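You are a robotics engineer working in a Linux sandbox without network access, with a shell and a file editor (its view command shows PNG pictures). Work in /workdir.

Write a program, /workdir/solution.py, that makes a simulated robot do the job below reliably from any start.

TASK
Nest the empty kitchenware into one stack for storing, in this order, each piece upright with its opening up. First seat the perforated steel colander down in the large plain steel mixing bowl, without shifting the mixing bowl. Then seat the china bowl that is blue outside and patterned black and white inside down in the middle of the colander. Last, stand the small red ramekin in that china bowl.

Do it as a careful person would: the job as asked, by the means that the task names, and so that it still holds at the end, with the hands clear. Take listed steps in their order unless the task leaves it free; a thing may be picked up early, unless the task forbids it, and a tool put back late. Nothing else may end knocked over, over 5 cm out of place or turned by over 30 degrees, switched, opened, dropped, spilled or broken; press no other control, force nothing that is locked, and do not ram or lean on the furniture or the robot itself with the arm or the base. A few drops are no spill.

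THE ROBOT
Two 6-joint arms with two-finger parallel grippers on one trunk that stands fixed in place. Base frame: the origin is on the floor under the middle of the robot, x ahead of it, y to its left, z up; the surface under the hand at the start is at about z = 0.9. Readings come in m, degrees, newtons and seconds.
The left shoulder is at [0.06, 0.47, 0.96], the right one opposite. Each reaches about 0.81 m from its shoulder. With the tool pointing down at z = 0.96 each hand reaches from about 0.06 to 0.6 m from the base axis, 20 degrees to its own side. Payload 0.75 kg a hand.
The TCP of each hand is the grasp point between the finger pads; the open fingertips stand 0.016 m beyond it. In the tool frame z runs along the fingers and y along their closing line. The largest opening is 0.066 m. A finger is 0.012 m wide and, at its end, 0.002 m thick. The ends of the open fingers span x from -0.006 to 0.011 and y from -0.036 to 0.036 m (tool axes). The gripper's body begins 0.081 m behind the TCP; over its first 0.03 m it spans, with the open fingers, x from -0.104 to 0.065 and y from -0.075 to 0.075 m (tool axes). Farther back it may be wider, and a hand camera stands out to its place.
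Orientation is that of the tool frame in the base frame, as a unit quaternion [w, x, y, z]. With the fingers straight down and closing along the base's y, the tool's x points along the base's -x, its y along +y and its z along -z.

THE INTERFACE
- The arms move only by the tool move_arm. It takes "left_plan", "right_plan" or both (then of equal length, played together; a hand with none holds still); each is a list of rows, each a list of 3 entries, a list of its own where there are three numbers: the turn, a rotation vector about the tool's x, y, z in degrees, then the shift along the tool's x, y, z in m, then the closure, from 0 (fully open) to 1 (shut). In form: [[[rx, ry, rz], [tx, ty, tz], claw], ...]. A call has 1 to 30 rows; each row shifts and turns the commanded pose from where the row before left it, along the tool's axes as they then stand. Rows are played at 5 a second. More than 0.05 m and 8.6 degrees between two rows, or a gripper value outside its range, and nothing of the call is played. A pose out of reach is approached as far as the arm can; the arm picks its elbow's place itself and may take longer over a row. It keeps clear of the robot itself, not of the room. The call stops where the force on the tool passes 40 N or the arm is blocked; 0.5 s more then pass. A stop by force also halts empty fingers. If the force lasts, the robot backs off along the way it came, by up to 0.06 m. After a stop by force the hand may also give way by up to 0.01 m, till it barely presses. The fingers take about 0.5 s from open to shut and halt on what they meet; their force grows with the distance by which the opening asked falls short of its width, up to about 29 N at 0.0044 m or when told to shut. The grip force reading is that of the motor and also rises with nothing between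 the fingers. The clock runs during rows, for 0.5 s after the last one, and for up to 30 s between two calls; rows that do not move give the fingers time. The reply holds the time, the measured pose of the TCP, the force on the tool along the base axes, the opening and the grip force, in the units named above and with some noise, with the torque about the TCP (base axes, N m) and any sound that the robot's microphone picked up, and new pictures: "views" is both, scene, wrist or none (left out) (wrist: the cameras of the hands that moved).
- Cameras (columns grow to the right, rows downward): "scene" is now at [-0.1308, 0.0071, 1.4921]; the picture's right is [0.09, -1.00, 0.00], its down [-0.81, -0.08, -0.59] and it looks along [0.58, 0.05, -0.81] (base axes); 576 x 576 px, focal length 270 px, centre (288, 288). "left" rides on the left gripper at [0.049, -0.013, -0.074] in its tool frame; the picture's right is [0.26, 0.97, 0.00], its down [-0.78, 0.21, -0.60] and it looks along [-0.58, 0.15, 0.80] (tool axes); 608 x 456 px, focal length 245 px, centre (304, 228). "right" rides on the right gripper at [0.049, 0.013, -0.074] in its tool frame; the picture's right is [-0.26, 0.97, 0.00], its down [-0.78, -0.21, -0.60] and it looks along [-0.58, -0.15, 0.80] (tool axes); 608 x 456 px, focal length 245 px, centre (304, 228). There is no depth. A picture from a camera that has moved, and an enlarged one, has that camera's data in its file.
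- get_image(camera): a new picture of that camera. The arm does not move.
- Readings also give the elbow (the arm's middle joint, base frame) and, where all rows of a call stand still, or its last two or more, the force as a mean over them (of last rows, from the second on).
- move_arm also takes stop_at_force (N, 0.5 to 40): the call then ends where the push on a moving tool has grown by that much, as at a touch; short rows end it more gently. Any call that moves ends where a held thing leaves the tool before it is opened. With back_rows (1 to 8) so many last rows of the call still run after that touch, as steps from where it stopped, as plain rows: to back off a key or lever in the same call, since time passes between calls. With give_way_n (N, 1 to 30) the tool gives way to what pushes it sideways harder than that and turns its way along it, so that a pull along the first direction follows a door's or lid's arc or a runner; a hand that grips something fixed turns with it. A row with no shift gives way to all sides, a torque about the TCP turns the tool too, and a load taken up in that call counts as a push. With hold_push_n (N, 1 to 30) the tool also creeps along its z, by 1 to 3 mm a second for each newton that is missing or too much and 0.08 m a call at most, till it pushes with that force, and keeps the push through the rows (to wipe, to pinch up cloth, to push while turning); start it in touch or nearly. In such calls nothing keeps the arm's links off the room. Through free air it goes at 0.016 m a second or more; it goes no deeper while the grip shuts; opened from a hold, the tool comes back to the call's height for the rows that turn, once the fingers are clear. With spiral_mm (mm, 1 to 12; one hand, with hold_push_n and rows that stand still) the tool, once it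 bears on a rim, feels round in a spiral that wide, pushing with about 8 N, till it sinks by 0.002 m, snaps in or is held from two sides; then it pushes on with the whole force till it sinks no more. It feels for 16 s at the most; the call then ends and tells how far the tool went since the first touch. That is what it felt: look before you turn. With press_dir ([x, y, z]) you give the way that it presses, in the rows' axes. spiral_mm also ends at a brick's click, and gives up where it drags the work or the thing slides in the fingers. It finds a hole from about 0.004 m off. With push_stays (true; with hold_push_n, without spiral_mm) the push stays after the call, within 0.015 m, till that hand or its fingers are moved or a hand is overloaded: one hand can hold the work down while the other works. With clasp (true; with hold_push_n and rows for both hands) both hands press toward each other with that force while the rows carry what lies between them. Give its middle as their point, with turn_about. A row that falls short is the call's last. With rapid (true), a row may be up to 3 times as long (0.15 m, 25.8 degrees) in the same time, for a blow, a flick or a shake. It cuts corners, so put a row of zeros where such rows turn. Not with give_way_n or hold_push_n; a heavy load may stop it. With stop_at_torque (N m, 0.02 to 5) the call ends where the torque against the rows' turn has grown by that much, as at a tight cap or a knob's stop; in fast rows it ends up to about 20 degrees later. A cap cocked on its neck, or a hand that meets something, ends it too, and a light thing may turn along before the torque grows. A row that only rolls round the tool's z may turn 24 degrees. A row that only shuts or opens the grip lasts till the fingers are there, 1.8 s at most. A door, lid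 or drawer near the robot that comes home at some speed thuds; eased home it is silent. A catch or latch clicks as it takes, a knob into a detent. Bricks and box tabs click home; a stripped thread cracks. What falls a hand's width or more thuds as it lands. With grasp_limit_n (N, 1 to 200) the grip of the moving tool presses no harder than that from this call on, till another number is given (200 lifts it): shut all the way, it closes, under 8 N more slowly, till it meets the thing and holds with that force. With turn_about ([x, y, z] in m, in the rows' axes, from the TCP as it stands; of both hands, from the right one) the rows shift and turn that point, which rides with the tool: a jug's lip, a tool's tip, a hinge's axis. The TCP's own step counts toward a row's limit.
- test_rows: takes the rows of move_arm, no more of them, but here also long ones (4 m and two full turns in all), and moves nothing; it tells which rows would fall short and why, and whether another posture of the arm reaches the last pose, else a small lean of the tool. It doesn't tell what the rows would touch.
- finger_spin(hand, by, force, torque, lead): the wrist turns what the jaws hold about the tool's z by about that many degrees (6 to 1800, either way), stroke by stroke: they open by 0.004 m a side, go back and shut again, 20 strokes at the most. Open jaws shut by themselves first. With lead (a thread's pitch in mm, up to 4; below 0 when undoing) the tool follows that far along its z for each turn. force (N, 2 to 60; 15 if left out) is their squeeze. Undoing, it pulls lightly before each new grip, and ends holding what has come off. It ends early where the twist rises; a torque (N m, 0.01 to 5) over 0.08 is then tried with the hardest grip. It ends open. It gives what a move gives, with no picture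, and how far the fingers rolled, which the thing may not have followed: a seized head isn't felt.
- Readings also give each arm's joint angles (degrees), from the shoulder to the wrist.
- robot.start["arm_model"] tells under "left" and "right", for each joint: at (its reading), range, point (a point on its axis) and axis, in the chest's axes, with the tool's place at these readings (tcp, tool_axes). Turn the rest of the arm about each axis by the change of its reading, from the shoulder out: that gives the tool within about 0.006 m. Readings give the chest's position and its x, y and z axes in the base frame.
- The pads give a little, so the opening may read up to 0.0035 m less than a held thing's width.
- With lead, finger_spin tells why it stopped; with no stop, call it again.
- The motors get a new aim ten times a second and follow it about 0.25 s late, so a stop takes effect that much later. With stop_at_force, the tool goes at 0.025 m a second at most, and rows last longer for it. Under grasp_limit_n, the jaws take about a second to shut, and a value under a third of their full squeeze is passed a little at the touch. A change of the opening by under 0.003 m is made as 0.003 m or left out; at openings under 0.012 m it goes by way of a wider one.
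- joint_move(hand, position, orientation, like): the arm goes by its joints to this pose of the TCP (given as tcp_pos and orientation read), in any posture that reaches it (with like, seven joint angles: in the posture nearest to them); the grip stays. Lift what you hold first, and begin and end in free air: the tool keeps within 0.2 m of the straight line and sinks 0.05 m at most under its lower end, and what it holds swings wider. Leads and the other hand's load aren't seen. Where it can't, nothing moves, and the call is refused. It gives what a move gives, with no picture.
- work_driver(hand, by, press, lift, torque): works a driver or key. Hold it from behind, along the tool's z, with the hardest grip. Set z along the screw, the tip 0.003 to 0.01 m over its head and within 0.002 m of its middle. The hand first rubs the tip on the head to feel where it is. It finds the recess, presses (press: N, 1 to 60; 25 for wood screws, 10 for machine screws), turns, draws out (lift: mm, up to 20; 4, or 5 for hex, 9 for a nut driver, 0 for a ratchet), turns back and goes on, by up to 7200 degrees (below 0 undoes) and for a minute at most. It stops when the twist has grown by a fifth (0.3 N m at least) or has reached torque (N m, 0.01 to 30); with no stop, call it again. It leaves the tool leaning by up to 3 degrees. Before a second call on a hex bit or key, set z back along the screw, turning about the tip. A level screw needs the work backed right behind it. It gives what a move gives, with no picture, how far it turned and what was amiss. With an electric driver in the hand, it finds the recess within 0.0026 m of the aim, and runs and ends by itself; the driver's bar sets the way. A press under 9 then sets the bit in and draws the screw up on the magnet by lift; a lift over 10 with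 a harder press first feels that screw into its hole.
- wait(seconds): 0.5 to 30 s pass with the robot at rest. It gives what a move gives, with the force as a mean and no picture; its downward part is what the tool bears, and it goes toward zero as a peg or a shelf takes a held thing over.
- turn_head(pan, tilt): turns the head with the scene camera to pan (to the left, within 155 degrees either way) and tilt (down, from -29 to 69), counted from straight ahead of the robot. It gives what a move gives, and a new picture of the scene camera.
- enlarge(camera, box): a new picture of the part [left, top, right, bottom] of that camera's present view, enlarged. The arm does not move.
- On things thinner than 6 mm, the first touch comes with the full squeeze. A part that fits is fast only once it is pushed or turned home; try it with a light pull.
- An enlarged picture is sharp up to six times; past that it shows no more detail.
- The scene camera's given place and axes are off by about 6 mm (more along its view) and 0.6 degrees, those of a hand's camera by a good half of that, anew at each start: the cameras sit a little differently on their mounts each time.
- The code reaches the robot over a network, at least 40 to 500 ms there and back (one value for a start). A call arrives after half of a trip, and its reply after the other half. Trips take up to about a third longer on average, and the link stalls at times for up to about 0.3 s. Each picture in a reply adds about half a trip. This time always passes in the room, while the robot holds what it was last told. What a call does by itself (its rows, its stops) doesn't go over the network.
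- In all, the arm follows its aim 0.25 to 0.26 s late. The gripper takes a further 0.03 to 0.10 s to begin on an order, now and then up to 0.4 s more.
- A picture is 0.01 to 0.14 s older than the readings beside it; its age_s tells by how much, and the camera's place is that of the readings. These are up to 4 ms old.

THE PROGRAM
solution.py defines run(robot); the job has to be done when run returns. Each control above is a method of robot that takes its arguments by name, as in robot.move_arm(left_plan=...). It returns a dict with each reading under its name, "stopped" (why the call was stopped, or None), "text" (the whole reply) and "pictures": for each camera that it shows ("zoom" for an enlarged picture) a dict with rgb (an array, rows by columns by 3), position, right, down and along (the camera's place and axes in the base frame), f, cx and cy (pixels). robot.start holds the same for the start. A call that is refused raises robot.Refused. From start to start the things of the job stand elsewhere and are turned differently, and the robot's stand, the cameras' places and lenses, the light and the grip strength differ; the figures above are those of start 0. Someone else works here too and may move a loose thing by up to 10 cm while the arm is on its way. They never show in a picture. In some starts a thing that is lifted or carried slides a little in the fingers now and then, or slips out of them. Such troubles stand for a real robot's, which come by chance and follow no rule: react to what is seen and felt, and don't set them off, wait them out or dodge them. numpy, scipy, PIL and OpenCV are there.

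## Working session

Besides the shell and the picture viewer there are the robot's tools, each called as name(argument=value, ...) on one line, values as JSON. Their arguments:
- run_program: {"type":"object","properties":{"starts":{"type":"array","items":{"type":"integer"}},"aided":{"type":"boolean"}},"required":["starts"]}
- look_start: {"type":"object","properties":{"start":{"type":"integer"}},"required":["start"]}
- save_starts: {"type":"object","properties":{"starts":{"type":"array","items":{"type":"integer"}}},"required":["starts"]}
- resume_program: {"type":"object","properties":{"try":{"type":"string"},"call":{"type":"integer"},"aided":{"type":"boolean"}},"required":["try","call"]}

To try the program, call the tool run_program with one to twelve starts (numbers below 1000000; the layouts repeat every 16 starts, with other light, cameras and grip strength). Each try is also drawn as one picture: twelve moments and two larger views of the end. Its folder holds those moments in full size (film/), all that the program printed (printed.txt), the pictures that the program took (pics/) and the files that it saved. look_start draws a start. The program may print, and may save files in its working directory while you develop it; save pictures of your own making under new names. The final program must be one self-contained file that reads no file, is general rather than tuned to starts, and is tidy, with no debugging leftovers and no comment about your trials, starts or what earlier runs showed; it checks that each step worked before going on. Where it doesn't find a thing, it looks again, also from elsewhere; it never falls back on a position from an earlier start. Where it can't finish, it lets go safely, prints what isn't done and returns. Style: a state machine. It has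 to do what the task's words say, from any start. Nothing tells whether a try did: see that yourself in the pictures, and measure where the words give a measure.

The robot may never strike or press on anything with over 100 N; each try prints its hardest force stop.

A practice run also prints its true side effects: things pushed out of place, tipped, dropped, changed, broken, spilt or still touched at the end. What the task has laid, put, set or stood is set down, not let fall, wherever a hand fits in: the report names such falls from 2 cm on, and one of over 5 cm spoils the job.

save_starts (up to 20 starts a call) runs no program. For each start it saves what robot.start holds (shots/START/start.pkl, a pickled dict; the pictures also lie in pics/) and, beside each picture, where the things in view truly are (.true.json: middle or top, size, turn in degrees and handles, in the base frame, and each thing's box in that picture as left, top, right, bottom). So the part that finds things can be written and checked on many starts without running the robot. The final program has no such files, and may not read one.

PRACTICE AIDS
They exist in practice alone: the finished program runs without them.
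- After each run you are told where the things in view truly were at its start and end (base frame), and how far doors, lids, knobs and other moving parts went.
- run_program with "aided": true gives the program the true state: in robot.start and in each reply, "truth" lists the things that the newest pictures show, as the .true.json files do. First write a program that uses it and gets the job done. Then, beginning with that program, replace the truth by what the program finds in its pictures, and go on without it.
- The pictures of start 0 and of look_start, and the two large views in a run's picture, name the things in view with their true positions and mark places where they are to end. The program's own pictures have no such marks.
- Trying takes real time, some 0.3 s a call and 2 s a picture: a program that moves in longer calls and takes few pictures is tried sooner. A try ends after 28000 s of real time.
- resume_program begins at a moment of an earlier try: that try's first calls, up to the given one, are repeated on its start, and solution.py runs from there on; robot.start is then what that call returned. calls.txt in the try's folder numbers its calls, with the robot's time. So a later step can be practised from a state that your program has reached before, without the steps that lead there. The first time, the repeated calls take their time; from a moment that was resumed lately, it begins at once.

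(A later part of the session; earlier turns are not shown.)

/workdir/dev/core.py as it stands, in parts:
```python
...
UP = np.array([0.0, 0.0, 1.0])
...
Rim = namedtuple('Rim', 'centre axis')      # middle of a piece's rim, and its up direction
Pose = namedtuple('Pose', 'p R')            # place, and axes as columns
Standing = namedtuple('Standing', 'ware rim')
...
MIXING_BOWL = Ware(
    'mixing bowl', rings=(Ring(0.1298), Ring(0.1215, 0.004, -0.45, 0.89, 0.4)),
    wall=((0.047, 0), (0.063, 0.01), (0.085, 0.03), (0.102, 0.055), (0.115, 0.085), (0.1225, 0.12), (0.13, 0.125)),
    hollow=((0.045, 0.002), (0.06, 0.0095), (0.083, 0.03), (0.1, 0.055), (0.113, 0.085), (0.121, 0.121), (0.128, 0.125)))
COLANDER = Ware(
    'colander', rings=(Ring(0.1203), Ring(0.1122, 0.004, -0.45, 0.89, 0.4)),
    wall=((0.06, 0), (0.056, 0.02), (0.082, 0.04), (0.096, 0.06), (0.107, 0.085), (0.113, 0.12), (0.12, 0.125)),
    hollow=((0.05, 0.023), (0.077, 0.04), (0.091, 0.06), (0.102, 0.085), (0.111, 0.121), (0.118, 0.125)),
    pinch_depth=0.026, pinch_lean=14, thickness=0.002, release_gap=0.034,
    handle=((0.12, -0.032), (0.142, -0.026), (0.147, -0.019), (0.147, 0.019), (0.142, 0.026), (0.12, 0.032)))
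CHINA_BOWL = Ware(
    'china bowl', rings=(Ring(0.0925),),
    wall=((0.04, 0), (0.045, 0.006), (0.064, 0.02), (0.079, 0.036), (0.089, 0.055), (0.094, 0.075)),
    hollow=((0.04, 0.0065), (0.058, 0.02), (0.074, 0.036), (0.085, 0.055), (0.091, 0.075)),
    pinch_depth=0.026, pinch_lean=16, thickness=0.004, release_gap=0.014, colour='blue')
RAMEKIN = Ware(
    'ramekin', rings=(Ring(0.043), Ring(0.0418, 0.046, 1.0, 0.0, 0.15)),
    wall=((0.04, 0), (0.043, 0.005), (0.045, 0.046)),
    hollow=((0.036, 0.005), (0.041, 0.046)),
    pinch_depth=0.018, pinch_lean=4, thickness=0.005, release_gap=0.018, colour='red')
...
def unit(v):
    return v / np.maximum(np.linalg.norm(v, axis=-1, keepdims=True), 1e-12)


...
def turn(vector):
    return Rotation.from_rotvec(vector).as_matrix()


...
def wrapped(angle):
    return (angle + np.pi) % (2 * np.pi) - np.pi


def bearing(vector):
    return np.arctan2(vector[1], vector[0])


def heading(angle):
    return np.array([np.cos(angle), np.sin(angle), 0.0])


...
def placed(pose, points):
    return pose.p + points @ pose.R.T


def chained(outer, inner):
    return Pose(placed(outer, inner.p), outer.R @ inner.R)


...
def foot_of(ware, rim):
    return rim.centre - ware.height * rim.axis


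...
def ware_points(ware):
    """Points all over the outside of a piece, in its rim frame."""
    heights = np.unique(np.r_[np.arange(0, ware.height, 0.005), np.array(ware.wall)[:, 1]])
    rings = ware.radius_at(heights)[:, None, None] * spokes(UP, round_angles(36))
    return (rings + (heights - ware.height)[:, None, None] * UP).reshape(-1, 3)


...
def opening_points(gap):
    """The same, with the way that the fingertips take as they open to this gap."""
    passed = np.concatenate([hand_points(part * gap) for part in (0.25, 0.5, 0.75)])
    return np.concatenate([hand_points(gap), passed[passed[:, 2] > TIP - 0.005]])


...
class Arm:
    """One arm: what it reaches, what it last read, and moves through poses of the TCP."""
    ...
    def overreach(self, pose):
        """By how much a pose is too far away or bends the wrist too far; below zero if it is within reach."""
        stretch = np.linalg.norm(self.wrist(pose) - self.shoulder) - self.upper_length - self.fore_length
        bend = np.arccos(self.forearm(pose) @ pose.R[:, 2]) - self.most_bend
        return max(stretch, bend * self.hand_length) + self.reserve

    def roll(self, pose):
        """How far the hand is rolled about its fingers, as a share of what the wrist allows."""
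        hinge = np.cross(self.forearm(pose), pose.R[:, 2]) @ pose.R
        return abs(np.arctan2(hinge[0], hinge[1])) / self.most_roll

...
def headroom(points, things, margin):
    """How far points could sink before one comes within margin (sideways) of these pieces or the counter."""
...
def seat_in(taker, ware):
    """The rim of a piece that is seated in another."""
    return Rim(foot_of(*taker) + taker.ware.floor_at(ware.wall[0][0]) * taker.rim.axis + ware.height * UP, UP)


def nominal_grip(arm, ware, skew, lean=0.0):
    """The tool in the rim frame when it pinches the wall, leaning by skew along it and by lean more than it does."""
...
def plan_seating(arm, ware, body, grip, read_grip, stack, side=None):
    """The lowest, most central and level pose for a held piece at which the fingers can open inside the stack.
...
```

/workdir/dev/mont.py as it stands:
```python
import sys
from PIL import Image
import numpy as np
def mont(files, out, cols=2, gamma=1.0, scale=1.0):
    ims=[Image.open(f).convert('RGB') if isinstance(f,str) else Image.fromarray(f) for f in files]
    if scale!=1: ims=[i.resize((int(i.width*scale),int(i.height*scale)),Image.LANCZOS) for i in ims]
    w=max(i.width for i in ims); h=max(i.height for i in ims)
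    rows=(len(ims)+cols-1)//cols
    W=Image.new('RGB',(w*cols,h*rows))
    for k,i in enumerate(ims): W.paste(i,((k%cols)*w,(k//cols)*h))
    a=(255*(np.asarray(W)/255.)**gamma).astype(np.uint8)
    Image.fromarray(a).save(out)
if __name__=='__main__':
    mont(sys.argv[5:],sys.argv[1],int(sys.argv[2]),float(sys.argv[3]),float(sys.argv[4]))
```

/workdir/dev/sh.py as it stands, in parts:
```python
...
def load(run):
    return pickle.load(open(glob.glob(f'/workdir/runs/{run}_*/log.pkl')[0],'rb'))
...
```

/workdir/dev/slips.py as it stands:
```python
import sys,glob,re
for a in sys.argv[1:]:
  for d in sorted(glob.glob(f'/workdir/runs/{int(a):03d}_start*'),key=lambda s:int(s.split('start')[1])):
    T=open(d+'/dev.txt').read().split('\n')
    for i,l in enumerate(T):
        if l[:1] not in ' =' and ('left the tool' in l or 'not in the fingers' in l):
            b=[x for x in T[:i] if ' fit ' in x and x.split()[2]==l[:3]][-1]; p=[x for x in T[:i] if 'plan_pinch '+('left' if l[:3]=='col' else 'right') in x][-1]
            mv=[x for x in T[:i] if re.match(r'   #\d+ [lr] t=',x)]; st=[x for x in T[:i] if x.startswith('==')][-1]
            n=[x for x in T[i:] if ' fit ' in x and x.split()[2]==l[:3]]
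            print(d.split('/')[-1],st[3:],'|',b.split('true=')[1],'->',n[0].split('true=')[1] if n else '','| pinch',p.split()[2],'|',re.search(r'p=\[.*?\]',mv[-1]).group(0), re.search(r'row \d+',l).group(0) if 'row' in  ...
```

```bash
cd /workdir/dev; python3 summ.py 12; awk '/== locate ramekin/,0' ../runs/012_start110/dev.txt | cut -c1-220
```

```text
39(7) t=222 F=37 | col drop 8 t4>3 m1 | ser drop 11 t10>3 m1 | ram drop 8 t5>3 m1 || 0/974/3 4/971/3 1/962/3
       colander: it is not in the fingers
100(4) t=150 F=36 | col drop 11 t5>3 m1 | ser drop 21 t8>1 m1 | ram drop 6 t3>1 m1 || 0/974/1 1/971/1 1/963/1
101(5) t=190 F=35 | col drop 9 t5>3 m2 | ser drop 13 t11>3 m2 | ram drop 3 t1>3 m2 || 1/974/3 5/971/3 1/962/3
102(6) t=202 F=33 | col drop 10 t4>3 m2 | ser drop 11 t9>1 m2 | ram drop 2 t2>1 m2 || 0/974/1 3/971/1 1/963/1
103(7) t=155 F=36 | col drop 10 t5>3 m1 | ser drop 16 t12>3 m1 | ram drop 6 t3>3 m1 || 1/974/3 3/971/3 1/962/3
104(8) t=160 F=28 | col drop 12 t5>3 m1 | ser drop 12 t9>3 m1 | ram drop 5 t3>3 m1 || 0/974/3 5/971/3 1/962/3
105(9) t=145 F=35 | col drop 11 t4>2 m2 | ser drop 10 t10>2 m1 | ram drop 3 t2>2 m1 || 1/974/2 5/971/2 0/963/2
106(10) t=205 F=32 | col drop 11 t4>3 m1 | ser drop 13 t9>3 m1 | ram drop 4 t2>3 m1 || 0/974/3 4/971/3 1/963/3
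       colander: it is not in the fingers
107(11) t=162 F=29 | col drop 9 t4>3 m1 | ser drop 5 t7>2 m0 | ram drop 7 t1>2 m0 || 1/974/2 4/971/2 1/963/2
108(12) t=196 F=34 | col drop 12 t5>2 m1 | ser drop 15 t11>3 m1 | ram drop 5 t2>3 m1 || 0/974/3 5/971/3 1/962/3
109(13) t=199 F=33 | col drop 10 t6>3 m0 | ser drop 12 t12>3 m2 | ram drop 5 t1>3 m2 || 1/974/3 2/971/3 0/963/3
       china bowl: it is not in the fingers
110(14) t=202 F=38 | col drop 6 t4>3 m1 | ser drop 18 t13>3 m1 | ram drop 37 t2>3 m1 || 1/974/3 5/971/3 1/962/3
       colander: it is not where it was
== locate ramekin t=142.7
   #96 fit ram s s=0.95 move=[-1.9  2.9  1.2] axis=[0.7 0.5] err=[0.8 9.8 1.2] true=[ 647. -232.  923.] tilt 0
      colour_match 1.00
      plan_pinch right 168 [r 42 d 17 [ 4. 27.]] gap 0.046 cost 53.6
== sight_stack ramekin t=143.9
   #98 fit col s s=0.69 move=[-0.4  0.2 -0.5] axis=[3.3 0.4] err=[ 1.1  8.1 -1. ] true=[500.   0. 974.] tilt 3
   #99 l t=151.6 p=[ 309.5  208.3 1287.4] lag=[-0.8 -1.9 -0.9] F=25 gap=33.8 over=-20 
   #100 fit col l s=0.73 move=[-17.6 -19.5  21.2] axis=[0.9 1.6] err=[-13.9 -12.7  20.6] true=[500.   0. 974.] tilt 3
   #101 fit col l s=0.80 move=[ 0.3 -0.7 -1.4] axis=[1.  1.2] err=[-13.7 -12.9  19.2] true=[500.   0. 974.] tilt 3
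== approach ramekin t=151.6
   #102 r t=158.0 p=[ 598.1 -246.4  998.5] lag=[ 0.4 -2.6 -0.7] F=30 gap=45.8 over=-21 
== close_in ramekin t=158.0
   #103 fit ram r s=0.98 move=[ 1.2 -6.6 -0.5] axis=[-1.7 -0.7] err=[ 4.7  3.1 -0.5] true=[ 647. -232.  923.] tilt 0
   #104 r t=160.7 p=[ 607.6 -227.3  952.2] lag=[ 0.6 -3.2  3. ] F=5 gap=45.8 over=-31 
   #105 r t=162.3 p=[ 610.1 -222.8  942.4] lag=[ 1.8 -2.7  3.9] F=9 gap=45.8 over=-32 
== grasp ramekin t=162.3
   #106 r t=164.5 p=[ 610.1 -222.2  941.6] lag=[ 1.8 -2.1  3.1] F=12 gap=5.4 over=-32 
== lift ramekin t=164.5
   #107 r t=168.6 p=[ 537.7 -251.4 1103.3] lag=[  5.8   2.7 -24.7] F=11 gap=5.4 over=-17 
   #108 fit ram r s=0.97 move=[-0.3  1.   1. ] axis=[2. 2.] err=[ 2.9  4.1 -0.1] true=[ 576. -261. 1083.] tilt 3
== carry ramekin t=168.6
      plan_seating side -30 tip -3 foot [ 0.   0.  28.5] now [  76.9 -268.8   92.3] grip [r 42 d 18 [ 6. 28.]] read [r 42 d 19 [ 6. 28.]]
   #109 r t=172.9 p=[ 458.6   -8.  1117.5] lag=[ 0.5 -3.2 -7.4] F=27 gap=5.4 over=-17 
   #110 fit ram r s=0.96 move=[-0.7 -0.2  0.3] axis=[-14.1 -15.2] err=[1.  5.2 1.5] true=[ 501.    2. 1111.] tilt 21
== lower ramekin t=172.9
   #111 fit ram sl s=0.85 move=[ 1.2  3.  -4. ] axis=[-14.  -15.2] err=[ 2.   7.1 -1. ] true=[ 501.    3. 1110.] tilt 21
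   #111 fit col sl s=0.74 move=[ 0.3 -0.1 -0.4] axis=[3.4 0.3] err=[ 1.2  8.1 -1. ] true=[500.   0. 974.] tilt 3
      plan_seating side -30 tip -3 foot [-1.9 -0.6 27.4] now [  9.3   5.7 120.4] grip [r 42 d 18 [ 6. 27.]] read [r 43 d 14 [ 7. 27.]]
   #113 r t=176.8 p=[ 455.    -3.4 1059.6] lag=[ 0.9 -1.6 -5.5] F=21 gap=5.4 over=-14 
   #114 fit ram sl s=0.89 move=[ 0.9 -0.1  2. ] axis=[-8.2 -5.4] err=[ 2.3  7.  -1.7] true=[ 497.    4. 1048.] tilt 12
   #114 fit col sl s=0.74 move=[ 0.4 -0.2 -0.8] axis=[3.4 0.2] err=[ 1.3  8.1 -1.3] true=[500.   0. 974.] tilt 3
      plan_seating side -30 tip 0 foot [-1.9 -0.6 32.1] now [ 3.2  2.7 51.9] grip [r 43 d 20 [ 7. 29.]] read [r 44 d 16 [ 8. 29.]]
   #116 r t=180.2 p=[ 455.    -1.6 1033.2] lag=[-0.8  0.4 -7.5] F=36 gap=5.4 over=-6 
   #117 fit ram sl s=0.83 move=[ 0.1 -0.4  1.1] axis=[-3.3 -4.8] err=[ 2.   7.  -1.9] true=[ 496.    6. 1018.] tilt 6
   #117 fit col sl s=0.71 move=[ 0.3 -0.2 -0.7] axis=[3.4 0.1] err=[ 1.2  8.3 -1.3] true=[500.   0. 974.] tilt 3
      plan_seating side -30 tip -3 foot [-1.9 -0.6 29.8] now [-0.   4.5 23.7] grip [r 43 d 21 [ 6. 27.]] read [r 44 d 16 [ 7. 27.]]
   #119 r t=183.5 p=[ 457.3   -5.5 1020.3] lag=[ 1.4 -1.5 -7.6] F=33 gap=5.4 over=-5 
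   #120 fit ram sl s=0.86 move=[-0.4  0.2  0.2] axis=[-3.4 -0.2] err=[ 1.8  6.8 -1.1] true=[ 498.    1. 1004.] tilt 4
   #120 fit col sl s=0.69 move=[ 0.3 -0.2 -0.9] axis=[3.3 0.1] err=[ 1.4  8.2 -1.5] true=[500.   0. 974.] tilt 3
      plan_seating side -30 tip -1 foot [-1.9 -0.6 33.3] now [ 1.9 -2.6  7. ] grip [r 43 d 21 [ 6. 29.]] read [r 44 d 17 [ 8. 29.]]
   #122 r t=186.5 p=[ 456.5   -2.4 1016.9] lag=[ 0.8 -1.1 -7.8] F=23 gap=5.4 over=0 
   #123 fit ram sl s=0.87 move=[-0.1 -0.4  0.2] axis=[-1.7 -0.4] err=[ 1.5  7.4 -0.9] true=[497.   3. 999.] tilt 2
   #123 fit col sl s=0.69 move=[ 0.3 -0.  -0.2] axis=[3.6 0.3] err=[ 0.9  8.1 -0.7] true=[500.   0. 974.] tilt 3
      plan_seating side -30 tip -2 foot [ 0.   0.  32.7] now [-2.  -0.5  2.6] grip [r 43 d 21 [ 6. 28.]] read [r 43 d 17 [ 7. 28.]]
== release ramekin t=186.5
   #125 r t=189.8 p=[ 455.3   -1.  1020.5] lag=[-0.4  0.3 -4.2] F=10 gap=18.4 over=0 
   #126 r t=192.1 p=[ 457.6  -19.  1034.4] lag=[  2.    2.7 -30.7] F=8 gap=18.4 over=-1 
   #127 r t=194.1 p=[ 456.   -17.8 1114. ] lag=[  3.1   6.2 -23.4] F=34 gap=18.4 over=-17 
   #128 r t=198.1 p=[ 303.  -470.5 1158.5] lag=[ 2.9 -0.4 -1.5] F=17 gap=18.4 over=-43 
== inspect ramekin t=198.1
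   #129 fit ram sl s=0.83 move=[ 3.3  1.4 -0.6] axis=[4.1 0.5] err=[0.9 7.2 0.1] true=[502.   5. 962.] tilt 3
   #129 fit col sl s=0.72 move=[ 0.4 -0.1 -0.1] axis=[3.7 0.3] err=[ 1.1  8.2 -0.7] true=[500.   0. 974.] tilt 3
   #131 l t=202.3 p=[ 301.6  467.8 1160.2] lag=[ 1.5 -2.1  0.2] F=11 gap=33.8 over=-43 
All pieces are nested.
 END mixing bowl [0.5, 0.001, 0.962] tilt 0 [0.9, 1.025]
 END colander [0.5, 0.0, 0.974] tilt 3 [0.905, 1.044]
 END china bowl [0.503, 0.004, 0.971] tilt 3 [0.926, 1.016]
 END ramekin [0.502, 0.005, 0.962] tilt 3 [0.936, 0.988]
```

View /workdir/runs/012_start110/film.png

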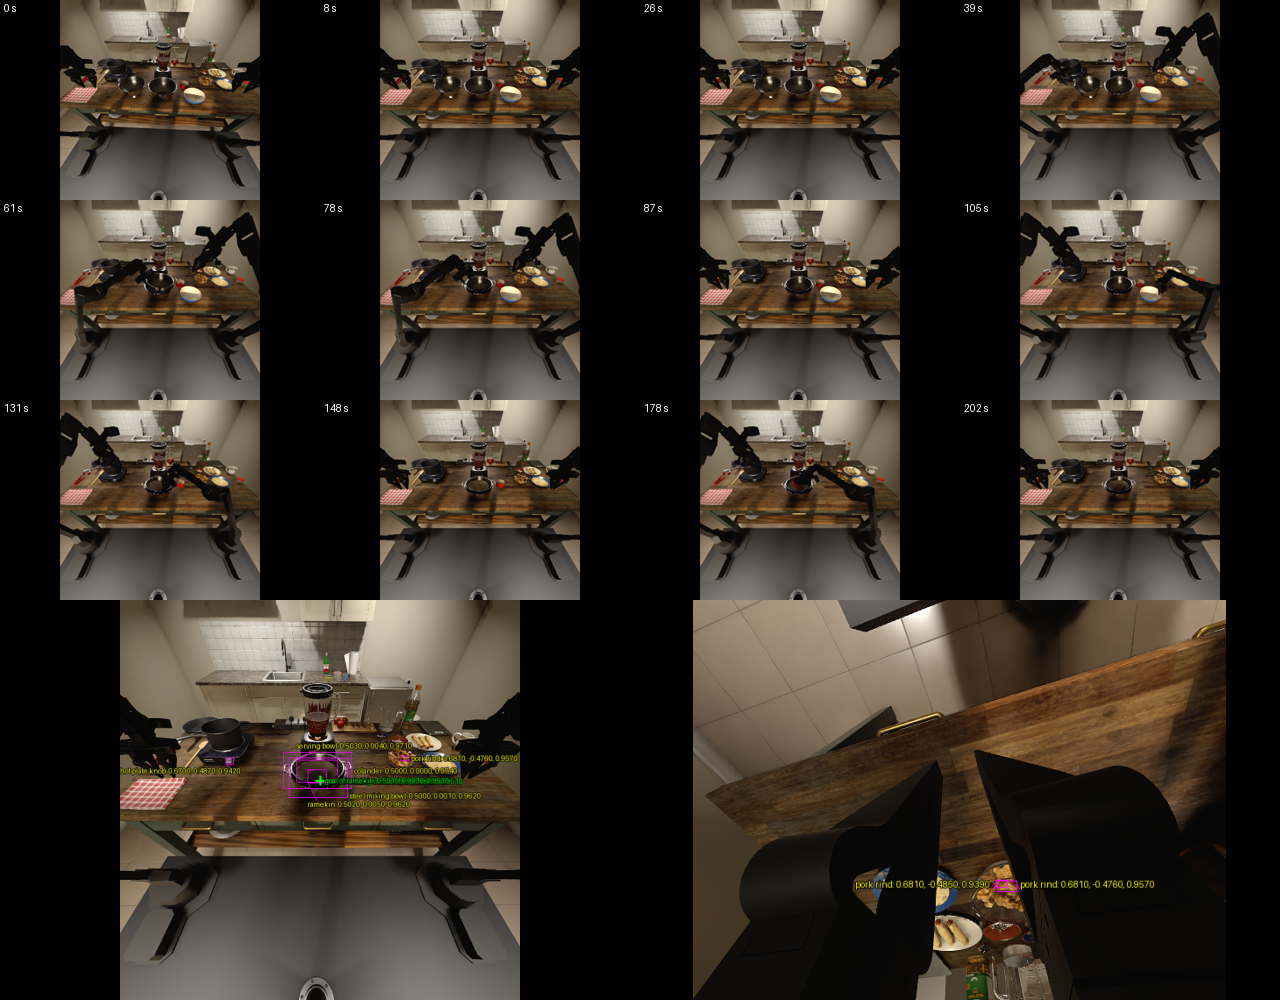

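```bash
cd /workdir/dev; cat t8.py | head -50; ls /workdir/shots | head -30; grep -h "plan_pinch" ../runs/01[12]_start{110,46,62,2}/dev.txt | head -40
```

```text
from tools import *
import time, types
from core import *
W={'colander':COLANDER,'steel mixing bowl':MIXING_BOWL,'serving bowl':CHINA_BOWL,'ramekin':RAMEKIN}
np.set_printoptions(precision=1)
print(len(hand_points(.014)))
for i in range(16):
    s=pickle.load(open(f'/workdir/shots/{i}/start.pkl','rb'))
    T={W[t['name']]:t for t in json.load(open(f'/workdir/shots/{i}/pics/000_scene.true.json'))['things'] if t['name'] in W}
    rob=types.SimpleNamespace(start=s); arms=[Arm(rob,h) for h in('left','right')]
    rim={w:Rim(np.array(T[w]['centre'])+[0,0,w.height/2],UP) for w in ORDER}
    stack=[Standing(MIXING_BOWL,rim[MIXING_BOWL])]; out=[]; t0=time.time()
    for k in (1,2,3):
        w=ORDER[k]; others=[Standing(o,rim[o]) for o in ORDER[k+1:]]
        ps=[p for p in (plan_pinch(a,w,rim[w],np.radians(T[w]['yaw']) if k==1 else None,stack) for a in arms) if p]
        p=min(ps,key=lambda p:p.cost); g=p.grip; arm=p.arm
        st=plan_seating(arm,w,p.body,g,g,stack); st=plan_seating(arm,w,p.body,g,g,stack,st.side)
        seat=seat_in(stack[-1],w); d=foot_of(w,rim_of(st.frame))-foot_of(w,seat)
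        fr=chained(passing_over(arm,w,g,seat.centre,st.side,top_of(stack)),inverse(g))
        arm.pose=chained(rim_frame(rim[w],p.outward),p.astride); f0=chained(rise_over(arm,w,g,stack)[-1],inverse(g))
        out.append(f"{arm.hand[0]} off {np.degrees(wrapped(bearing(p.outward)-bearing(arm.shoulder-rim[w].centre))):3.0f} lean {np.degrees(np.arcsin(-p.astride.R[0,2])):2.0f} skew {np.degrees(np.arcsin(-p.grip.R[1,2])):3.0f} side {np.degrees(wrapped(st.side-bearing(arm.shoulder-seat.centre))):3.0f} tip {np.degrees(np.arcsin(st.frame.R[2,0])):2.0f} dr {d@heading(st.side)*1000:2.0f} dz {d[2]*1000:2.0f} top {degrees_between(f0.R[:,2],UP):2.0f}/{degrees_between(fr.R[:,2],UP):2.0f}")
        stack.append(Standing(w,seat))
    print(f'{i:2d}',' | '.join(out),round(time.time()-t0,1))
    if 0:
        for a in arms: l=a.lookout(stack[1].rim.centre); print('    ',a.hand,l.p*1000,a.wrist(l)*1000,round(a.overreach(l),3),l.R[:,2],l.R[:,0])
0
1
10
11
12
13
14
15
16
17
18
19
2
3
4
5
6
7
8
9
      plan_pinch left 123 [r 111 d 26 [14. -0.]] gap 0.046 cost 22.3
      plan_pinch left 118 [r 111 d 26 [14. -0.]] gap 0.046 cost 21.4
      plan_pinch right -93 [r 89 d 24 [14. 27.]] gap 0.046 cost 30.2
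      plan_pinch right 168 [r 42 d 17 [ 4. 27.]] gap 0.046 cost 53.6
      plan_pinch left 121 [r 111 d 26 [14. -0.]] gap 0.046 cost 22.3
      plan_pinch right -89 [r 90 d 25 [15. 18.]] gap 0.046 cost 28.0
      plan_pinch right 167 [r 43 d 17 [ 7. 18.]] gap 0.046 cost 18.9
      plan_pinch left 122 [r 111 d 26 [14. -0.]] gap 0.046 cost 22.6
      plan_pinch right -94 [r 89 d 24 [14. 27.]] gap 0.046 cost 30.6
      plan_pinch right 172 [r 43 d 17 [10. 18.]] gap 0.046 cost 32.8
      plan_pinch left 121 [r 111 d 26 [14. -0.]] gap 0.046 cost 20.9
      plan_pinch left 143 [r 91 d 20 [54. -9.]] gap 0.046 cost 57.2
      plan_pinch right -87 [r 89 d 24 [14. 27.]] gap 0.046 cost 32.4
      plan_pinch right 169 [r 45 d 16 [25. 27.]] gap 0.046 cost 64.3
      plan_pinch right 159 [r 43 d 17 [12. 27.]] gap 0.046 cost 58.6
```

```bash
cd /workdir/dev; OMP_NUM_THREADS=1 python3 t8.py; cat > t30.py <<'E'
from tools import *
import types, core
from core import *
np.set_printoptions(precision=1,suppress=True)
s=pickle.load(open('/workdir/shots/14/start.pkl','rb'))
rob=types.SimpleNamespace(start=s); arm=Arm(rob,'right')
print('lengths',arm.upper_length,arm.fore_length,arm.hand_length,arm.shoulder)
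stack=[Standing(MIXING_BOWL,Rim(np.array([.5,0,1.025]),UP))]
for w in (COLANDER,CHINA_BOWL): stack.append(Standing(w,seat_in(stack[-1],w)))
w=RAMEKIN; body=ware_points(w); foot=foot_of(w,seat_in(stack[-1],w)); home=bearing(arm.shoulder-foot)
res=[]
for skew in (-36,-27,-18,-9,0,9,18,27,36):
  g=nominal_grip(arm,w,skew); hand=placed(g,opening_points(w.release_gap)); best=None
  for sd in range(-180,180,10):
    for tip in range(-30,31,3):
      for off in (0,-.01,.01,-.02,.02):
        side=home+np.radians(sd)
        axes=turn(side*UP)@turn([0,-np.radians(tip),0])
        frame=Pose(foot+off*heading(home)+w.height*axes[:,2],axes)
        pose=chained(frame,g)
        if arm.overreach(pose)>0.0 or arm.roll(pose)>.9: continue
        touch=-headroom(placed(frame,body),stack,0)
        rise=max(touch,.005-headroom(placed(frame,hand),stack,.003))
        frame=Pose(frame.p+rise*UP,axes); pose=chained(frame,g)
        if arm.overreach(pose)>0: continue
        res.append((round((rise-touch)*1000,1),round(rise*1000,1),skew,sd,tip,off,round(arm.overreach(pose)*1000),round(arm.roll(pose),2)))
res.sort()
for sk in sorted(set(r[2] for r in res)):
    for off in (0,.01,.02):
        print([r for r in res if r[2]==sk and r[5]==off][:2])
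E
OMP_NUM_THREADS=1 python3 t30.py
```

```text
1629
 0 l off -35 lean 14 skew  -0 side   0 tip  6 dr  2 dz 10 top  0/ 0 | r off  60 lean 16 skew  -0 side   0 tip  8 dr  0 dz  7 top  0/ 8 | r off -10 lean  4 skew  18 side -20 tip -2 dr  0 dz  1 top  1/22 4.1
 1 l off -25 lean 14 skew  -0 side   0 tip  6 dr  2 dz 10 top  0/11 | r off  75 lean 16 skew  -0 side   0 tip  8 dr  0 dz  7 top  0/ 0 | r off   0 lean  4 skew  -0 side   0 tip  0 dr  0 dz  0 top  1/ 0 4.1
 2 l off -40 lean 14 skew  -0 side   0 tip  6 dr  2 dz 10 top  0/ 3 | r off  60 lean 15 skew  18 side -30 tip  9 dr  0 dz 13 top  2/10 | r off -20 lean 29 skew  18 side -40 tip -6 dr  0 dz 11 top 19/26 4.1
 3 l off -25 lean 14 skew  -0 side   0 tip  5 dr  0 dz 11 top  0/15 | r off  70 lean 16 skew  -0 side   0 tip  8 dr  0 dz  7 top  0/ 0 | r off   0 lean  4 skew  -0 side   0 tip  0 dr  0 dz  0 top  1/ 0 4.0
 4 l off -60 lean 14 skew  -0 side   0 tip  6 dr  2 dz 10 top  0/ 0 | r off  50 lean 16 skew  -0 side   0 tip  8 dr  0 dz  7 top  0/ 7 | r off -40 lean  4 skew  18 side -20 tip -2 dr  0 dz  1 top  1/21 4.2
 5 l off -30 lean 14 skew  -0 side   0 tip  6 dr  2 dz 10 top  0/ 4 | r off  55 lean 16 skew  -0 side   0 tip  8 dr  0 dz  7 top  0/ 0 | r off   0 lean  4 skew  -0 side   0 tip  0 dr  0 dz  0 top  1/18 4.2
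 6 l off -20 lean 13 skew -18 side  20 tip  5 dr  0 dz 11 top  0/15 | r off  75 lean 16 skew  -0 side   0 tip  8 dr  0 dz  7 top  0/ 0 | r off   0 lean 16 skew  -0 side   0 tip  0 dr  0 dz  0 top  3/ 0 4.1
 7 l off -30 lean 12 skew -27 side  30 tip  5 dr  0 dz 11 top  5/15 | r off  75 lean 16 skew  -0 side   0 tip  8 dr  0 dz  7 top  0/ 0 | r off   0 lean 10 skew  -0 side   0 tip  0 dr  0 dz  0 top 25/ 0 4.1
 8 l off -25 lean 14 skew  -0 side   0 tip  6 dr  2 dz 10 top  0/11 | r off  75 lean 16 skew  -0 side   0 tip  8 dr  0 dz  7 top  0/ 0 | r off   0 lean 13 skew  -0 side   0 tip  0 dr  0 dz  0 top  1/ 9 4.1
 9 l off -30 lean 14 skew  -0 side   0 tip  6 dr  2 dz 10 top  0/ 4 | r off  70 lean 16 skew  -0 side   0 tip  8 dr  0 dz  7 top  0/ 0 | r off   0 lean 19 skew  -0 side   0 tip  0 dr  0 dz  0 top  9/18 4.1
10 l off -25 lean 14 skew  -0 side   0 tip  6 dr  2 dz 10 top  0/13 | r off  75 lean 16 skew  -0 side   0 tip  8 dr  0 dz  7 top  0/ 0 | r off   0 lean 16 skew  -0 side   0 tip  0 dr  0 dz  0 top  4/ 0 4.0
11 l off -30 lean 14 skew  -0 side   0 tip  6 dr  2 dz 10 top  0/ 4 | r off  65 lean 16 skew  -0 side   0 tip  8 dr  0 dz  7 top  0/ 0 | r off   0 lean  7 skew  -0 side   0 tip  0 dr  0 dz  0 top  1/18 4.0
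12 l off -35 lean 14 skew  -0 side   0 tip  6 dr  2 dz 10 top  0/ 9 | r off  65 lean 16 skew  -0 side   0 tip  8 dr  0 dz  7 top  0/ 6 | r off -15 lean 19 skew   9 side -30 tip  0 dr  0 dz  0 top  9/22 4.1
13 l off -30 lean 14 skew  -0 side   0 tip  6 dr  2 dz 10 top  0/ 4 | r off  70 lean 16 skew  -0 side   0 tip  8 dr  0 dz  7 top  0/ 0 | r off   0 lean  4 skew  -0 side   0 tip  0 dr  0 dz  0 top  1/18 4.1
14 l off -35 lean 14 skew  -0 side   0 tip  6 dr  2 dz 10 top  0/14 | r off  65 lean 16 skew   9 side -20 tip  8 dr  0 dz  7 top  0/11 | r off -40 lean  7 skew  18 side -40 tip -4 dr -2 dz  4 top  1/24 4.2
15 l off -25 lean 14 skew  -0 side   0 tip  6 dr  2 dz 10 top  0/11 | r off  65 lean 16 skew  -0 side   0 tip  8 dr  0 dz  7 top  0/ 0 | r off   0 lean  4 skew  -0 side   0 tip  0 dr  0 dz  0 top  0/ 9 4.1
lengths 0.30588097358286276 0.3000052832868114 0.19970585870224236 [ 0.1 -0.5  1. ]
[(np.float64(0.5), np.float64(20.5), -36, 80, 30, 0, -13, np.float64(0.1)), (np.float64(0.5), np.float64(20.5), -36, 90, 30, 0, -26, np.float64(0.04))]
[(np.float64(3.5), np.float64(27.6), -36, 160, 30, 0.01, -1, np.float64(0.53)), (np.float64(3.7), np.float64(26.1), -36, 150, 27, 0.01, -8, np.float64(0.47))]
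[(np.float64(0.0), np.float64(32.0), -36, 160, 30, 0.02, -9, np.float64(0.54)), (np.float64(1.5), np.float64(31.7), -36, 150, 27, 0.02, -15, np.float64(0.48))]
[(np.float64(0.0), np.float64(14.3), -27, 110, 21, 0, 0, np.float64(0.14)), (np.float64(0.0), np.float64(16.3), -27, 100, 24, 0, -1, np.float64(0.06))]
[(np.float64(0.0), np.float64(10.4), -27, 80, 12, 0.01, -7, np.float64(0.06)), (np.float64(0.0), np.float64(11.3), -27, 90, 12, 0.01, -7, np.float64(0.01))]
[(np.float64(0.0), np.float64(15.4), -27, 70, 12, 0.02, -11, np.float64(0.13)), (np.float64(0.0), np.float64(16.3), -27, 70, 15, 0.02, -6, np.float64(0.13))]
[(np.float64(11.9), np.float64(16.1), -18, 30, -6, 0, -3, np.float64(0.36)), (np.float64(11.9), np.float64(16.1), -18, 40, -6, 0, -4, np.float64(0.3))]
[(np.float64(0.0), np.float64(22.9), -18, 130, 30, 0.01, 0, np.float64(0.24)), (np.float64(0.0), np.float64(23.5), -18, 140, 30, 0.01, 0, np.float64(0.31))]
[(np.float64(0.0), np.float64(29.0), -18, 120, 30, 0.02, -3, np.float64(0.17)), (np.float64(0.0), np.float64(30.0), -18, 130, 30, 0.02, -6, np.float64(0.24))]
[(np.float64(6.9), np.float64(13.2), -9, 20, -9, 0, -1, np.float64(0.4)), (np.float64(14.0), np.float64(22.3), -9, 0, -12, 0, -4, np.float64(0.54))]
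[(np.float64(13.3), np.float64(26.2), -9, 30, -9, 0.01, -3, np.float64(0.34)), (np.float64(13.5), np.float64(26.8), -9, 10, -9, 0.01, -3, np.float64(0.47))]
[(np.float64(16.6), np.float64(37.0), -9, 40, -9, 0.02, -2, np.float64(0.27)), (np.float64(18.1), np.float64(39.4), -9, 0, -9, 0.02, -3, np.float64(0.54))]
[(np.float64(8.7), np.float64(17.0), 0, -10, -12, 0, -5, np.float64(0.58)), (np.float64(8.7), np.float64(17.0), 0, 0, -12, 0, -7, np.float64(0.51))]
[(np.float64(8.8), np.float64(22.2), 0, 0, -9, 0.01, -1, np.float64(0.51)), (np.float64(14.0), np.float64(29.0), 0, -20, -12, 0.01, -4, np.float64(0.65))]
[(np.float64(15.8), np.float64(37.1), 0, 0, -9, 0.02, -4, np.float64(0.51)), (np.float64(15.9), np.float64(37.1), 0, -10, -9, 0.02, -2, np.float64(0.58))]
[(np.float64(6.7), np.float64(13.0), 9, -20, -9, 0, -1, np.float64(0.62)), (np.float64(12.3), np.float64(20.6), 9, -40, -12, 0, -1, np.float64(0.76))]
[(np.float64(11.5), np.float64(24.8), 9, -10, -9, 0.01, -4, np.float64(0.56)), (np.float64(11.6), np.float64(24.8), 9, -20, -9, 0.01, -5, np.float64(0.62))]
[(np.float64(15.7), np.float64(36.5), 9, -30, -9, 0.02, -8, np.float64(0.69)), (np.float64(16.0), np.float64(36.4), 9, -40, -9, 0.02, -3, np.float64(0.76))]
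[(np.float64(7.2), np.float64(11.3), 18, -50, -6, 0, -3, np.float64(0.8)), (np.float64(7.2), np.float64(11.3), 18, -40, -6, 0, -6, np.float64(0.73))]
[(np.float64(0.0), np.float64(22.9), 18, -130, 30, 0.01, 0, np.float64(0.79)), (np.float64(0.0), np.float64(23.5), 18, -140, 30, 0.01, 0, np.float64(0.72))]
[(np.float64(0.0), np.float64(29.0), 18, -120, 30, 0.02, -3, np.float64(0.86)), (np.float64(0.0), np.float64(30.0), 18, -130, 30, 0.02, -6, np.float64(0.79))]
[(np.float64(0.8), np.float64(20.8), 27, -150, 30, 0, -2, np.float64(0.6)), (np.float64(0.8), np.float64(20.8), 27, -140, 30, 0, -10, np.float64(0.68))]
[(np.float64(0.0), np.float64(14.3), 27, -110, 15, 0.01, -1, np.float64(0.88)), (np.float64(0.0), np.float64(15.8), 27, -110, 18, 0.01, -5, np.float64(0.89))]
[(np.float64(0.0), np.float64(12.6), 27, -50, 9, 0.02, -5, np.float64(0.78)), (np.float64(0.0), np.float64(13.7), 27, -60, 9, 0.02, -12, np.float64(0.83))]
[(np.float64(21.6), np.float64(41.6), 36, -150, 30, 0, -4, np.float64(0.56)), (np.float64(21.6), np.float64(41.6), 36, -140, 30, 0, -17, np.float64(0.62))]
[(np.float64(10.3), np.float64(34.2), 36, -150, 30, 0.01, -15, np.float64(0.55)), (np.float64(10.7), np.float64(34.2), 36, -140, 30, 0.01, -29, np.float64(0.61))]
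[(np.float64(0.0), np.float64(24.8), 36, -120, 21, 0.02, -37, np.float64(0.78)), (np.float64(0.0), np.float64(25.8), 36, -130, 21, 0.02, -27, np.float64(0.7))]
```

```bash
cd /workdir/dev; cat > t31.py <<'E'
from tools import *
import types, core
from core import *
np.set_printoptions(precision=1,suppress=True)
s=pickle.load(open('/workdir/shots/14/start.pkl','rb'))
rob=types.SimpleNamespace(start=s); arm=Arm(rob,'right')
stack=[Standing(MIXING_BOWL,Rim(np.array([.501,0.008,1.025]),UP))]
ax=unit(np.array([.059,.005,1]))
stack.append(Standing(COLANDER,Rim(np.array([.5012,.0081,.973])+.0625*ax,ax)))
stack.append(Standing(CHINA_BOWL,Rim(np.array([.504,.011,.971])+.0375*ax,ax)))
w=RAMEKIN; body=ware_points(w); foot=foot_of(w,seat_in(stack[-1],w)); home=bearing(arm.shoulder-foot)
for sk in (0,9,18,27):
    g=nominal_grip(arm,w,sk); st=plan_seating(arm,w,body,g,g,stack); print(sk,np.degrees(wrapped(st.side-home)),st.rise,st.cost)
res=[]
for skew in (-27,-18,0,9,18,22,27):
  g=nominal_grip(arm,w,skew); hand=placed(g,opening_points(w.release_gap)); best=None
  for sd in range(-120,121,10):
    for tip in range(-24,16,3):
     for roll in (0,):
      for off in (0,-.006,.006,.012,.018):
        side=home+np.radians(sd)
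        axes=turn(side*UP)@turn([0,-np.radians(tip),0])
        frame=Pose(foot+off*heading(home)+w.height*axes[:,2],axes)
        pose=chained(frame,g)
        if arm.overreach(pose)>0.0 or arm.roll(pose)>.85: continue
        touch=-headroom(placed(frame,body),stack,0)
        pts=placed(frame,hand)
        rise=max(touch,.005-headroom(pts,stack,.003))
        frame=Pose(frame.p+rise*UP,axes); pose=chained(frame,g)
        if arm.overreach(pose)>0: continue
        res.append((round(float(rise*2-touch)*1000,1),round(float(rise)*1000,1),skew,sd,tip,off,round(arm.overreach(pose)*1000),round(float(arm.roll(pose)),2)))
res.sort()
for sk in sorted(set(r[2] for r in res)):
    for off in (0,.006,.012,.018):
        print([r for r in res if r[2]==sk and r[5]==off][:2])
# limiting point
g=nominal_grip(arm,w,27); st=plan_seating(arm,w,body,g,g,stack); P=opening_points(w.release_gap); pts=placed(st.frame,placed(g,P))
h=[headroom(p[None],stack,.003) for p in pts]; k=np.argsort(h)[:5]; print(P[k]*1000,np.array(h)[k]*1000,pts[k]*1000)
E
OMP_NUM_THREADS=1 python3 t31.py
```

```text
0 9.99999999999999 0.03179486339411946 0.05659807701129293
9 0.0 0.03143912956036299 0.05505054933466644
18 -29.999999999999993 0.026290234234622716 0.04888988673264292
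27 -29.999999999999993 0.025058206951559903 0.04764766903567503
[(56.3, 29.4, -27, 70, -3, 0, 0, 0.11), (58.0, 30.4, -27, 60, -3, 0, -4, 0.18)]
[(45.3, 26.0, -27, 70, 0, 0.006, -2, 0.11), (47.3, 27.0, -27, 60, 0, 0.006, -4, 0.18)]
[(26.4, 19.3, -27, 80, 6, 0.012, -1, 0.05), (29.5, 20.5, -27, 70, 6, 0.012, -1, 0.12)]
[(19.2, 19.2, -27, 90, 12, 0.018, -2, 0.01), (19.9, 19.0, -27, 90, 9, 0.018, -2, 0.02)]
[(45.1, 26.0, -18, 40, -9, 0, -1, 0.29), (46.0, 26.7, -18, 30, -9, 0, -1, 0.36)]
[(46.6, 28.6, -18, 50, -9, 0.006, -2, 0.22), (47.6, 29.4, -18, 40, -9, 0.006, -5, 0.29)]
[(45.7, 29.9, -18, 40, -6, 0.012, 0, 0.29), (52.4, 33.8, -18, 50, -9, 0.012, -5, 0.22)]
[(49.0, 33.8, -18, 50, -6, 0.018, -2, 0.23), (54.0, 36.7, -18, 60, -9, 0.018, -2, 0.15)]
[(51.7, 31.8, 0, 10, -15, 0, -3, 0.44), (52.5, 32.3, 0, 0, -15, 0, -5, 0.51)]
[(58.8, 36.9, 0, 20, -15, 0.006, 0, 0.38), (60.2, 37.9, 0, -20, -15, 0.006, 0, 0.65)]
[(66.3, 43.0, 0, 20, -15, 0.012, -3, 0.38), (68.5, 44.3, 0, 10, -15, 0.012, -9, 0.44)]
[(66.1, 44.6, 0, 10, -12, 0.018, -1, 0.45), (66.8, 45.1, 0, 0, -12, 0.018, -3, 0.51)]
[(50.8, 31.4, 9, 0, -15, 0, -4, 0.48), (52.7, 32.5, 9, -10, -15, 0, -8, 0.55)]
[(50.9, 32.4, 9, -10, -12, 0.006, -1, 0.56), (52.6, 33.2, 9, -20, -12, 0.006, -1, 0.62)]
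[(60.0, 39.3, 9, -10, -12, 0.012, -4, 0.56), (61.1, 39.9, 9, -20, -12, 0.012, -4, 0.62)]
[(68.2, 45.7, 9, 0, -12, 0.018, -2, 0.49), (69.2, 46.3, 9, -10, -12, 0.018, -6, 0.56)]
[(44.1, 26.3, 18, -30, -9, 0, -1, 0.67), (44.9, 26.7, 18, -40, -9, 0, -1, 0.74)]
[(48.0, 30.2, 18, -20, -9, 0.006, -1, 0.6), (49.8, 31.0, 18, -30, -9, 0.006, -4, 0.67)]
[(57.3, 37.1, 18, -20, -9, 0.012, -4, 0.6), (59.2, 38.0, 18, -30, -9, 0.012, -7, 0.67)]
[(54.0, 36.6, 18, -50, -6, 0.018, -1, 0.8), (55.5, 37.6, 18, -30, -6, 0.018, -1, 0.67)]
[(38.6, 22.5, 22, -40, -6, 0, -1, 0.72), (39.2, 22.9, 22, -50, -6, 0, -1, 0.79)]
[(43.1, 26.8, 22, -30, -6, 0.006, -2, 0.66), (43.8, 27.0, 22, -40, -6, 0.006, -5, 0.72)]
[(42.0, 27.5, 22, -40, -3, 0.012, -1, 0.73), (43.0, 27.9, 22, -50, -3, 0.012, -2, 0.79)]
[(48.3, 33.0, 22, -50, -3, 0.018, -5, 0.79), (49.2, 33.5, 22, -40, -3, 0.018, -4, 0.72)]
[(43.6, 25.1, 27, -30, -6, 0, -5, 0.64), (44.9, 25.7, 27, -40, -6, 0, -12, 0.7)]
[(38.2, 23.4, 27, -30, -3, 0.006, -1, 0.65), (39.5, 23.9, 27, -50, -3, 0.006, -12, 0.77)]
[(23.0, 16.2, 27, -60, 6, 0.012, -1, 0.84), (25.2, 17.7, 27, -60, 3, 0.012, -7, 0.84)]
[(16.3, 15.0, 27, -60, 9, 0.018, 0, 0.84), (20.0, 17.1, 27, -60, 6, 0.018, -6, 0.84)]
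[[ -21.   -28.   -32.2]
 [ -20.   -27.   -29.3]
 [-110.    16.7  -96. ]
 [ -96.    -8.3  -96. ]
 [ -17.2  -28.   -32.2]] [5.  5.7 5.8 6.1 6.6] [[ 439.   -47.2 1017.7]
 [ 439.6  -44.7 1015.7]
 [ 510.6 -138.2 1041.6]
 [ 482.3 -134.  1043.5]
 [ 437.7  -44.1 1019.4]]
```

```bash
cd /workdir/dev; grep -n "" ../runs/010_start29/calls.txt | sed -n 55,70p | cut -c1-160; awk '/== carry china/,0' ../runs/010_start29/dev.txt | head -30 | cut -c1-200; python3 slips.py 9 10 11 12 2>&1 | cut -c1-220 | head -30
```

```text
55:55 83.1 s move_arm
56:56 85.0 s move_arm
57:57 87.4 s move_arm
58:58 88.9 s move_arm
59:59 92.2 s move_arm
60:60 95.1 s move_arm
61:61 96.3 s turn_head
62:62 96.6 s enlarge
63:63 99.5 s turn_head
64:64 99.8 s enlarge
65:65 102.7 s turn_head
66:66 103.0 s enlarge
67:67 105.9 s turn_head
68:68 106.2 s enlarge
69:69 109.1 s turn_head
70:70 109.4 s enlarge
== carry china bowl t=75.3
      plan_seating side -30 tip 10 foot [0.  0.  5.8] now [ -20.1 -332.1  131.7] grip [r 88 d 24 [17. -3.]] read [r 88 d 30 [17. -3.]]
   #51 r t=80.5 p=[ 312.   -43.5 1131.2] lag=[-0.8  0.8 -8.3] F=33 gap=5.9 over=-17 
   #52 fit chi r s=0.44 FAIL move=[  2.4   0.2 -23.1] axis=[10.  0.] err=[ 22.   12.1 100.9] true=[368. -22. 987.] tilt 31
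   #52 fit chi r s=0.54 move=[-16.7   2.2 -17.8] axis=[ 1.7 13.9] err=[  8.2   5.  106.8] true=[368. -22. 987.] tilt 31
== lower china bowl t=80.5
   #53 fit chi sl s=0.27 FAIL move=[ 34.  -18.2  10.2] axis=[ 2.8 12.2] err=[ 35.7 -13.6 126.8] true=[374. -19. 983.] tilt 19
   #53 fit chi sl s=0.43 FAIL move=[ -5.5  10.9 -72.9] axis=[-7.9  0.6] err=[ 3.2 23.1 43.2] true=[374. -19. 983.] tilt 19
china bowl: it does not show over the stack
== recover china bowl t=80.5
== put_back china bowl t=80.5
   #55 r t=83.1 p=[ 313.1  -43.2 1133.3] lag=[ 2.4  5.9 -8.6] F=12 gap=0.0 over=-56 stopped in row 1 (right hand): the held thing left the tool; the commanded pose is now the measured one
china bowl: a move was stopped: stopped in row 1 (right hand): the held thing left the tool; the commanded pose is now the measured one
== recover china bowl t=83.1
   #56 r t=85.0 p=[ 313.   -43.3 1133.5] lag=[-0.1 -0.1  0.2] F=10 gap=14.0 over=-17 
   #57 r t=87.4 p=[ 300.1  -47.8 1170.7] lag=[ 0.7  0.7 -5.8] F=14 gap=14.0 over=-3 
   #58 r t=88.9 p=[ 299.7  -46.2 1180.3] lag=[ 1.2  3.9 -9.7] F=26 gap=14.0 over=-17 
   #59 r t=92.2 p=[ 303.  -471.  1156.9] lag=[ 2.9 -1.  -2.8] F=10 gap=14.0 over=-123 
   #60 l t=95.1 p=[ 298.2  469.4 1160.5] lag=[-1.9 -0.6  0.8] F=6 gap=34.4 over=-123 
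== locate china bowl t=95.1
   #62 fit chi s s=0.99 move=[-13.6 -10.4   7.7] axis=[15.1 11.5] err=[-3.  -5.6 -1.1] true=[374. -19. 983.] tilt 19
china bowl: no hand reaches it
== recover china bowl t=96.3
== locate china bowl t=96.3
   #64 fit chi s s=0.99 move=[-13.6 -10.4   7.7] axis=[15.1 11.5] err=[-3.  -5.6 -1.1] true=[374. -19. 983.] tilt 19
china bowl: no hand reaches it
== recover china bowl t=99.5
== locate china bowl t=99.5
   #66 fit chi s s=0.99 move=[-13.6 -10.4   7.8] axis=[15.1 11.5] err=[-3.1 -5.6 -1.1] true=[374. -19. 983.] tilt 19
china bowl: no hand reaches it
009_start17 lift colander t=21.0 | [410. 230. 962.] tilt 0 -> [149. 237. 919.] tilt 53 | pinch 144 | p=[ 316.1  305.7 1165.5] row 13
009_start17 grasp colander t=159.2 | [149. 235. 919.] tilt 53 -> [149. 235. 919.] tilt 53 | pinch 174 | p=[ 492.9  664.6 1013. ] 
009_start17 grasp colander t=188.5 | [149. 235. 919.] tilt 53 -> [149. 235. 919.] tilt 53 | pinch 174 | p=[ 492.   664.3 1011. ] 
009_start21 lift ramekin t=114.8 | [ 603. -296.  923.] tilt 0 -> [ 523. -306.  923.] tilt 0 | pinch -162 | p=[ 537.7 -321.  1051.5] row 11
009_start29 lift china bowl t=69.1 | [ 379. -328.  937.] tilt 0 -> [ 257. -372.  937.] tilt 0 | pinch -156 | p=[ 299.8 -371.6 1122.6] row 13
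009_start29 lift ramekin t=156.8 | [ 568. -256.  923.] tilt 0 -> [ 552. -265.  923.] tilt 0 | pinch -157 | p=[ 532.5 -275.9 1023.5] row 8
009_start34 put_back china bowl t=88.3 | [449.  50. 971.] tilt 1 -> [449.  50. 971.] tilt 1 | pinch -148 | p=[ 374.3   14.8 1133.9] row 1
009_start54 grasp china bowl t=71.3 | [ 368. -430.  937.] tilt 0 -> [ 393. -381.  937.] tilt 0 | pinch -172 | p=[ 275.1 -450.2  955.1] 
010_start6 grasp china bowl t=72.4 | [ 368. -430.  937.] tilt 0 -> [ 377. -380.  937.] tilt 0 | pinch -98 | p=[ 341.3 -516.3  957.1] 
010_start29 put_back china bowl t=80.5 | [374. -19. 983.] tilt 19 -> [374. -19. 983.] tilt 19 | pinch -86 | p=[ 313.1  -43.2 1133.3] row 1
011_start17 grasp china bowl t=71.1 | [ 350. -428.  938.] tilt 0 -> [ 408. -382.  937.] tilt 0 | pinch -99 | p=[ 329.  -525.   971.5] 
011_start22 lift ramekin t=178.4 | [ 668. -308.  923.] tilt 0 -> [ 657. -316.  923.] tilt 0 | pinch 155 | p=[ 613.  -301.7  977.9] row 6
011_start39 grasp colander t=21.8 | [460. 230. 962.] tilt 0 -> [499. 142. 962.] tilt 0 | pinch 120 | p=[ 401.2  329.3 1012.6] 
011_start72 lower china bowl t=87.7 | [ 388.  -60. 1092.] tilt 4 -> [403. -51. 971.] tilt 3 | pinch -88 | p=[ 351.4 -102.2 1095.7] row 7
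012_start39 grasp colander t=21.6 | [460. 230. 962.] tilt 0 -> [539. 179. 962.] tilt 0 | pinch 120 | p=[ 401.5  329.  1009.7] 
012_start106 grasp colander t=20.1 | [410. 230. 962.] tilt 0 -> [463. 219. 962.] tilt 0 | pinch 120 | p=[ 353.8  327.4 1007.5] 
012_start109 grasp china bowl t=74.5 | [ 379. -328.  937.] tilt 0 -> [ 346. -383.  937.] tilt 0 | pinch -87 | p=[ 385.2 -420.3  956.7] 
```

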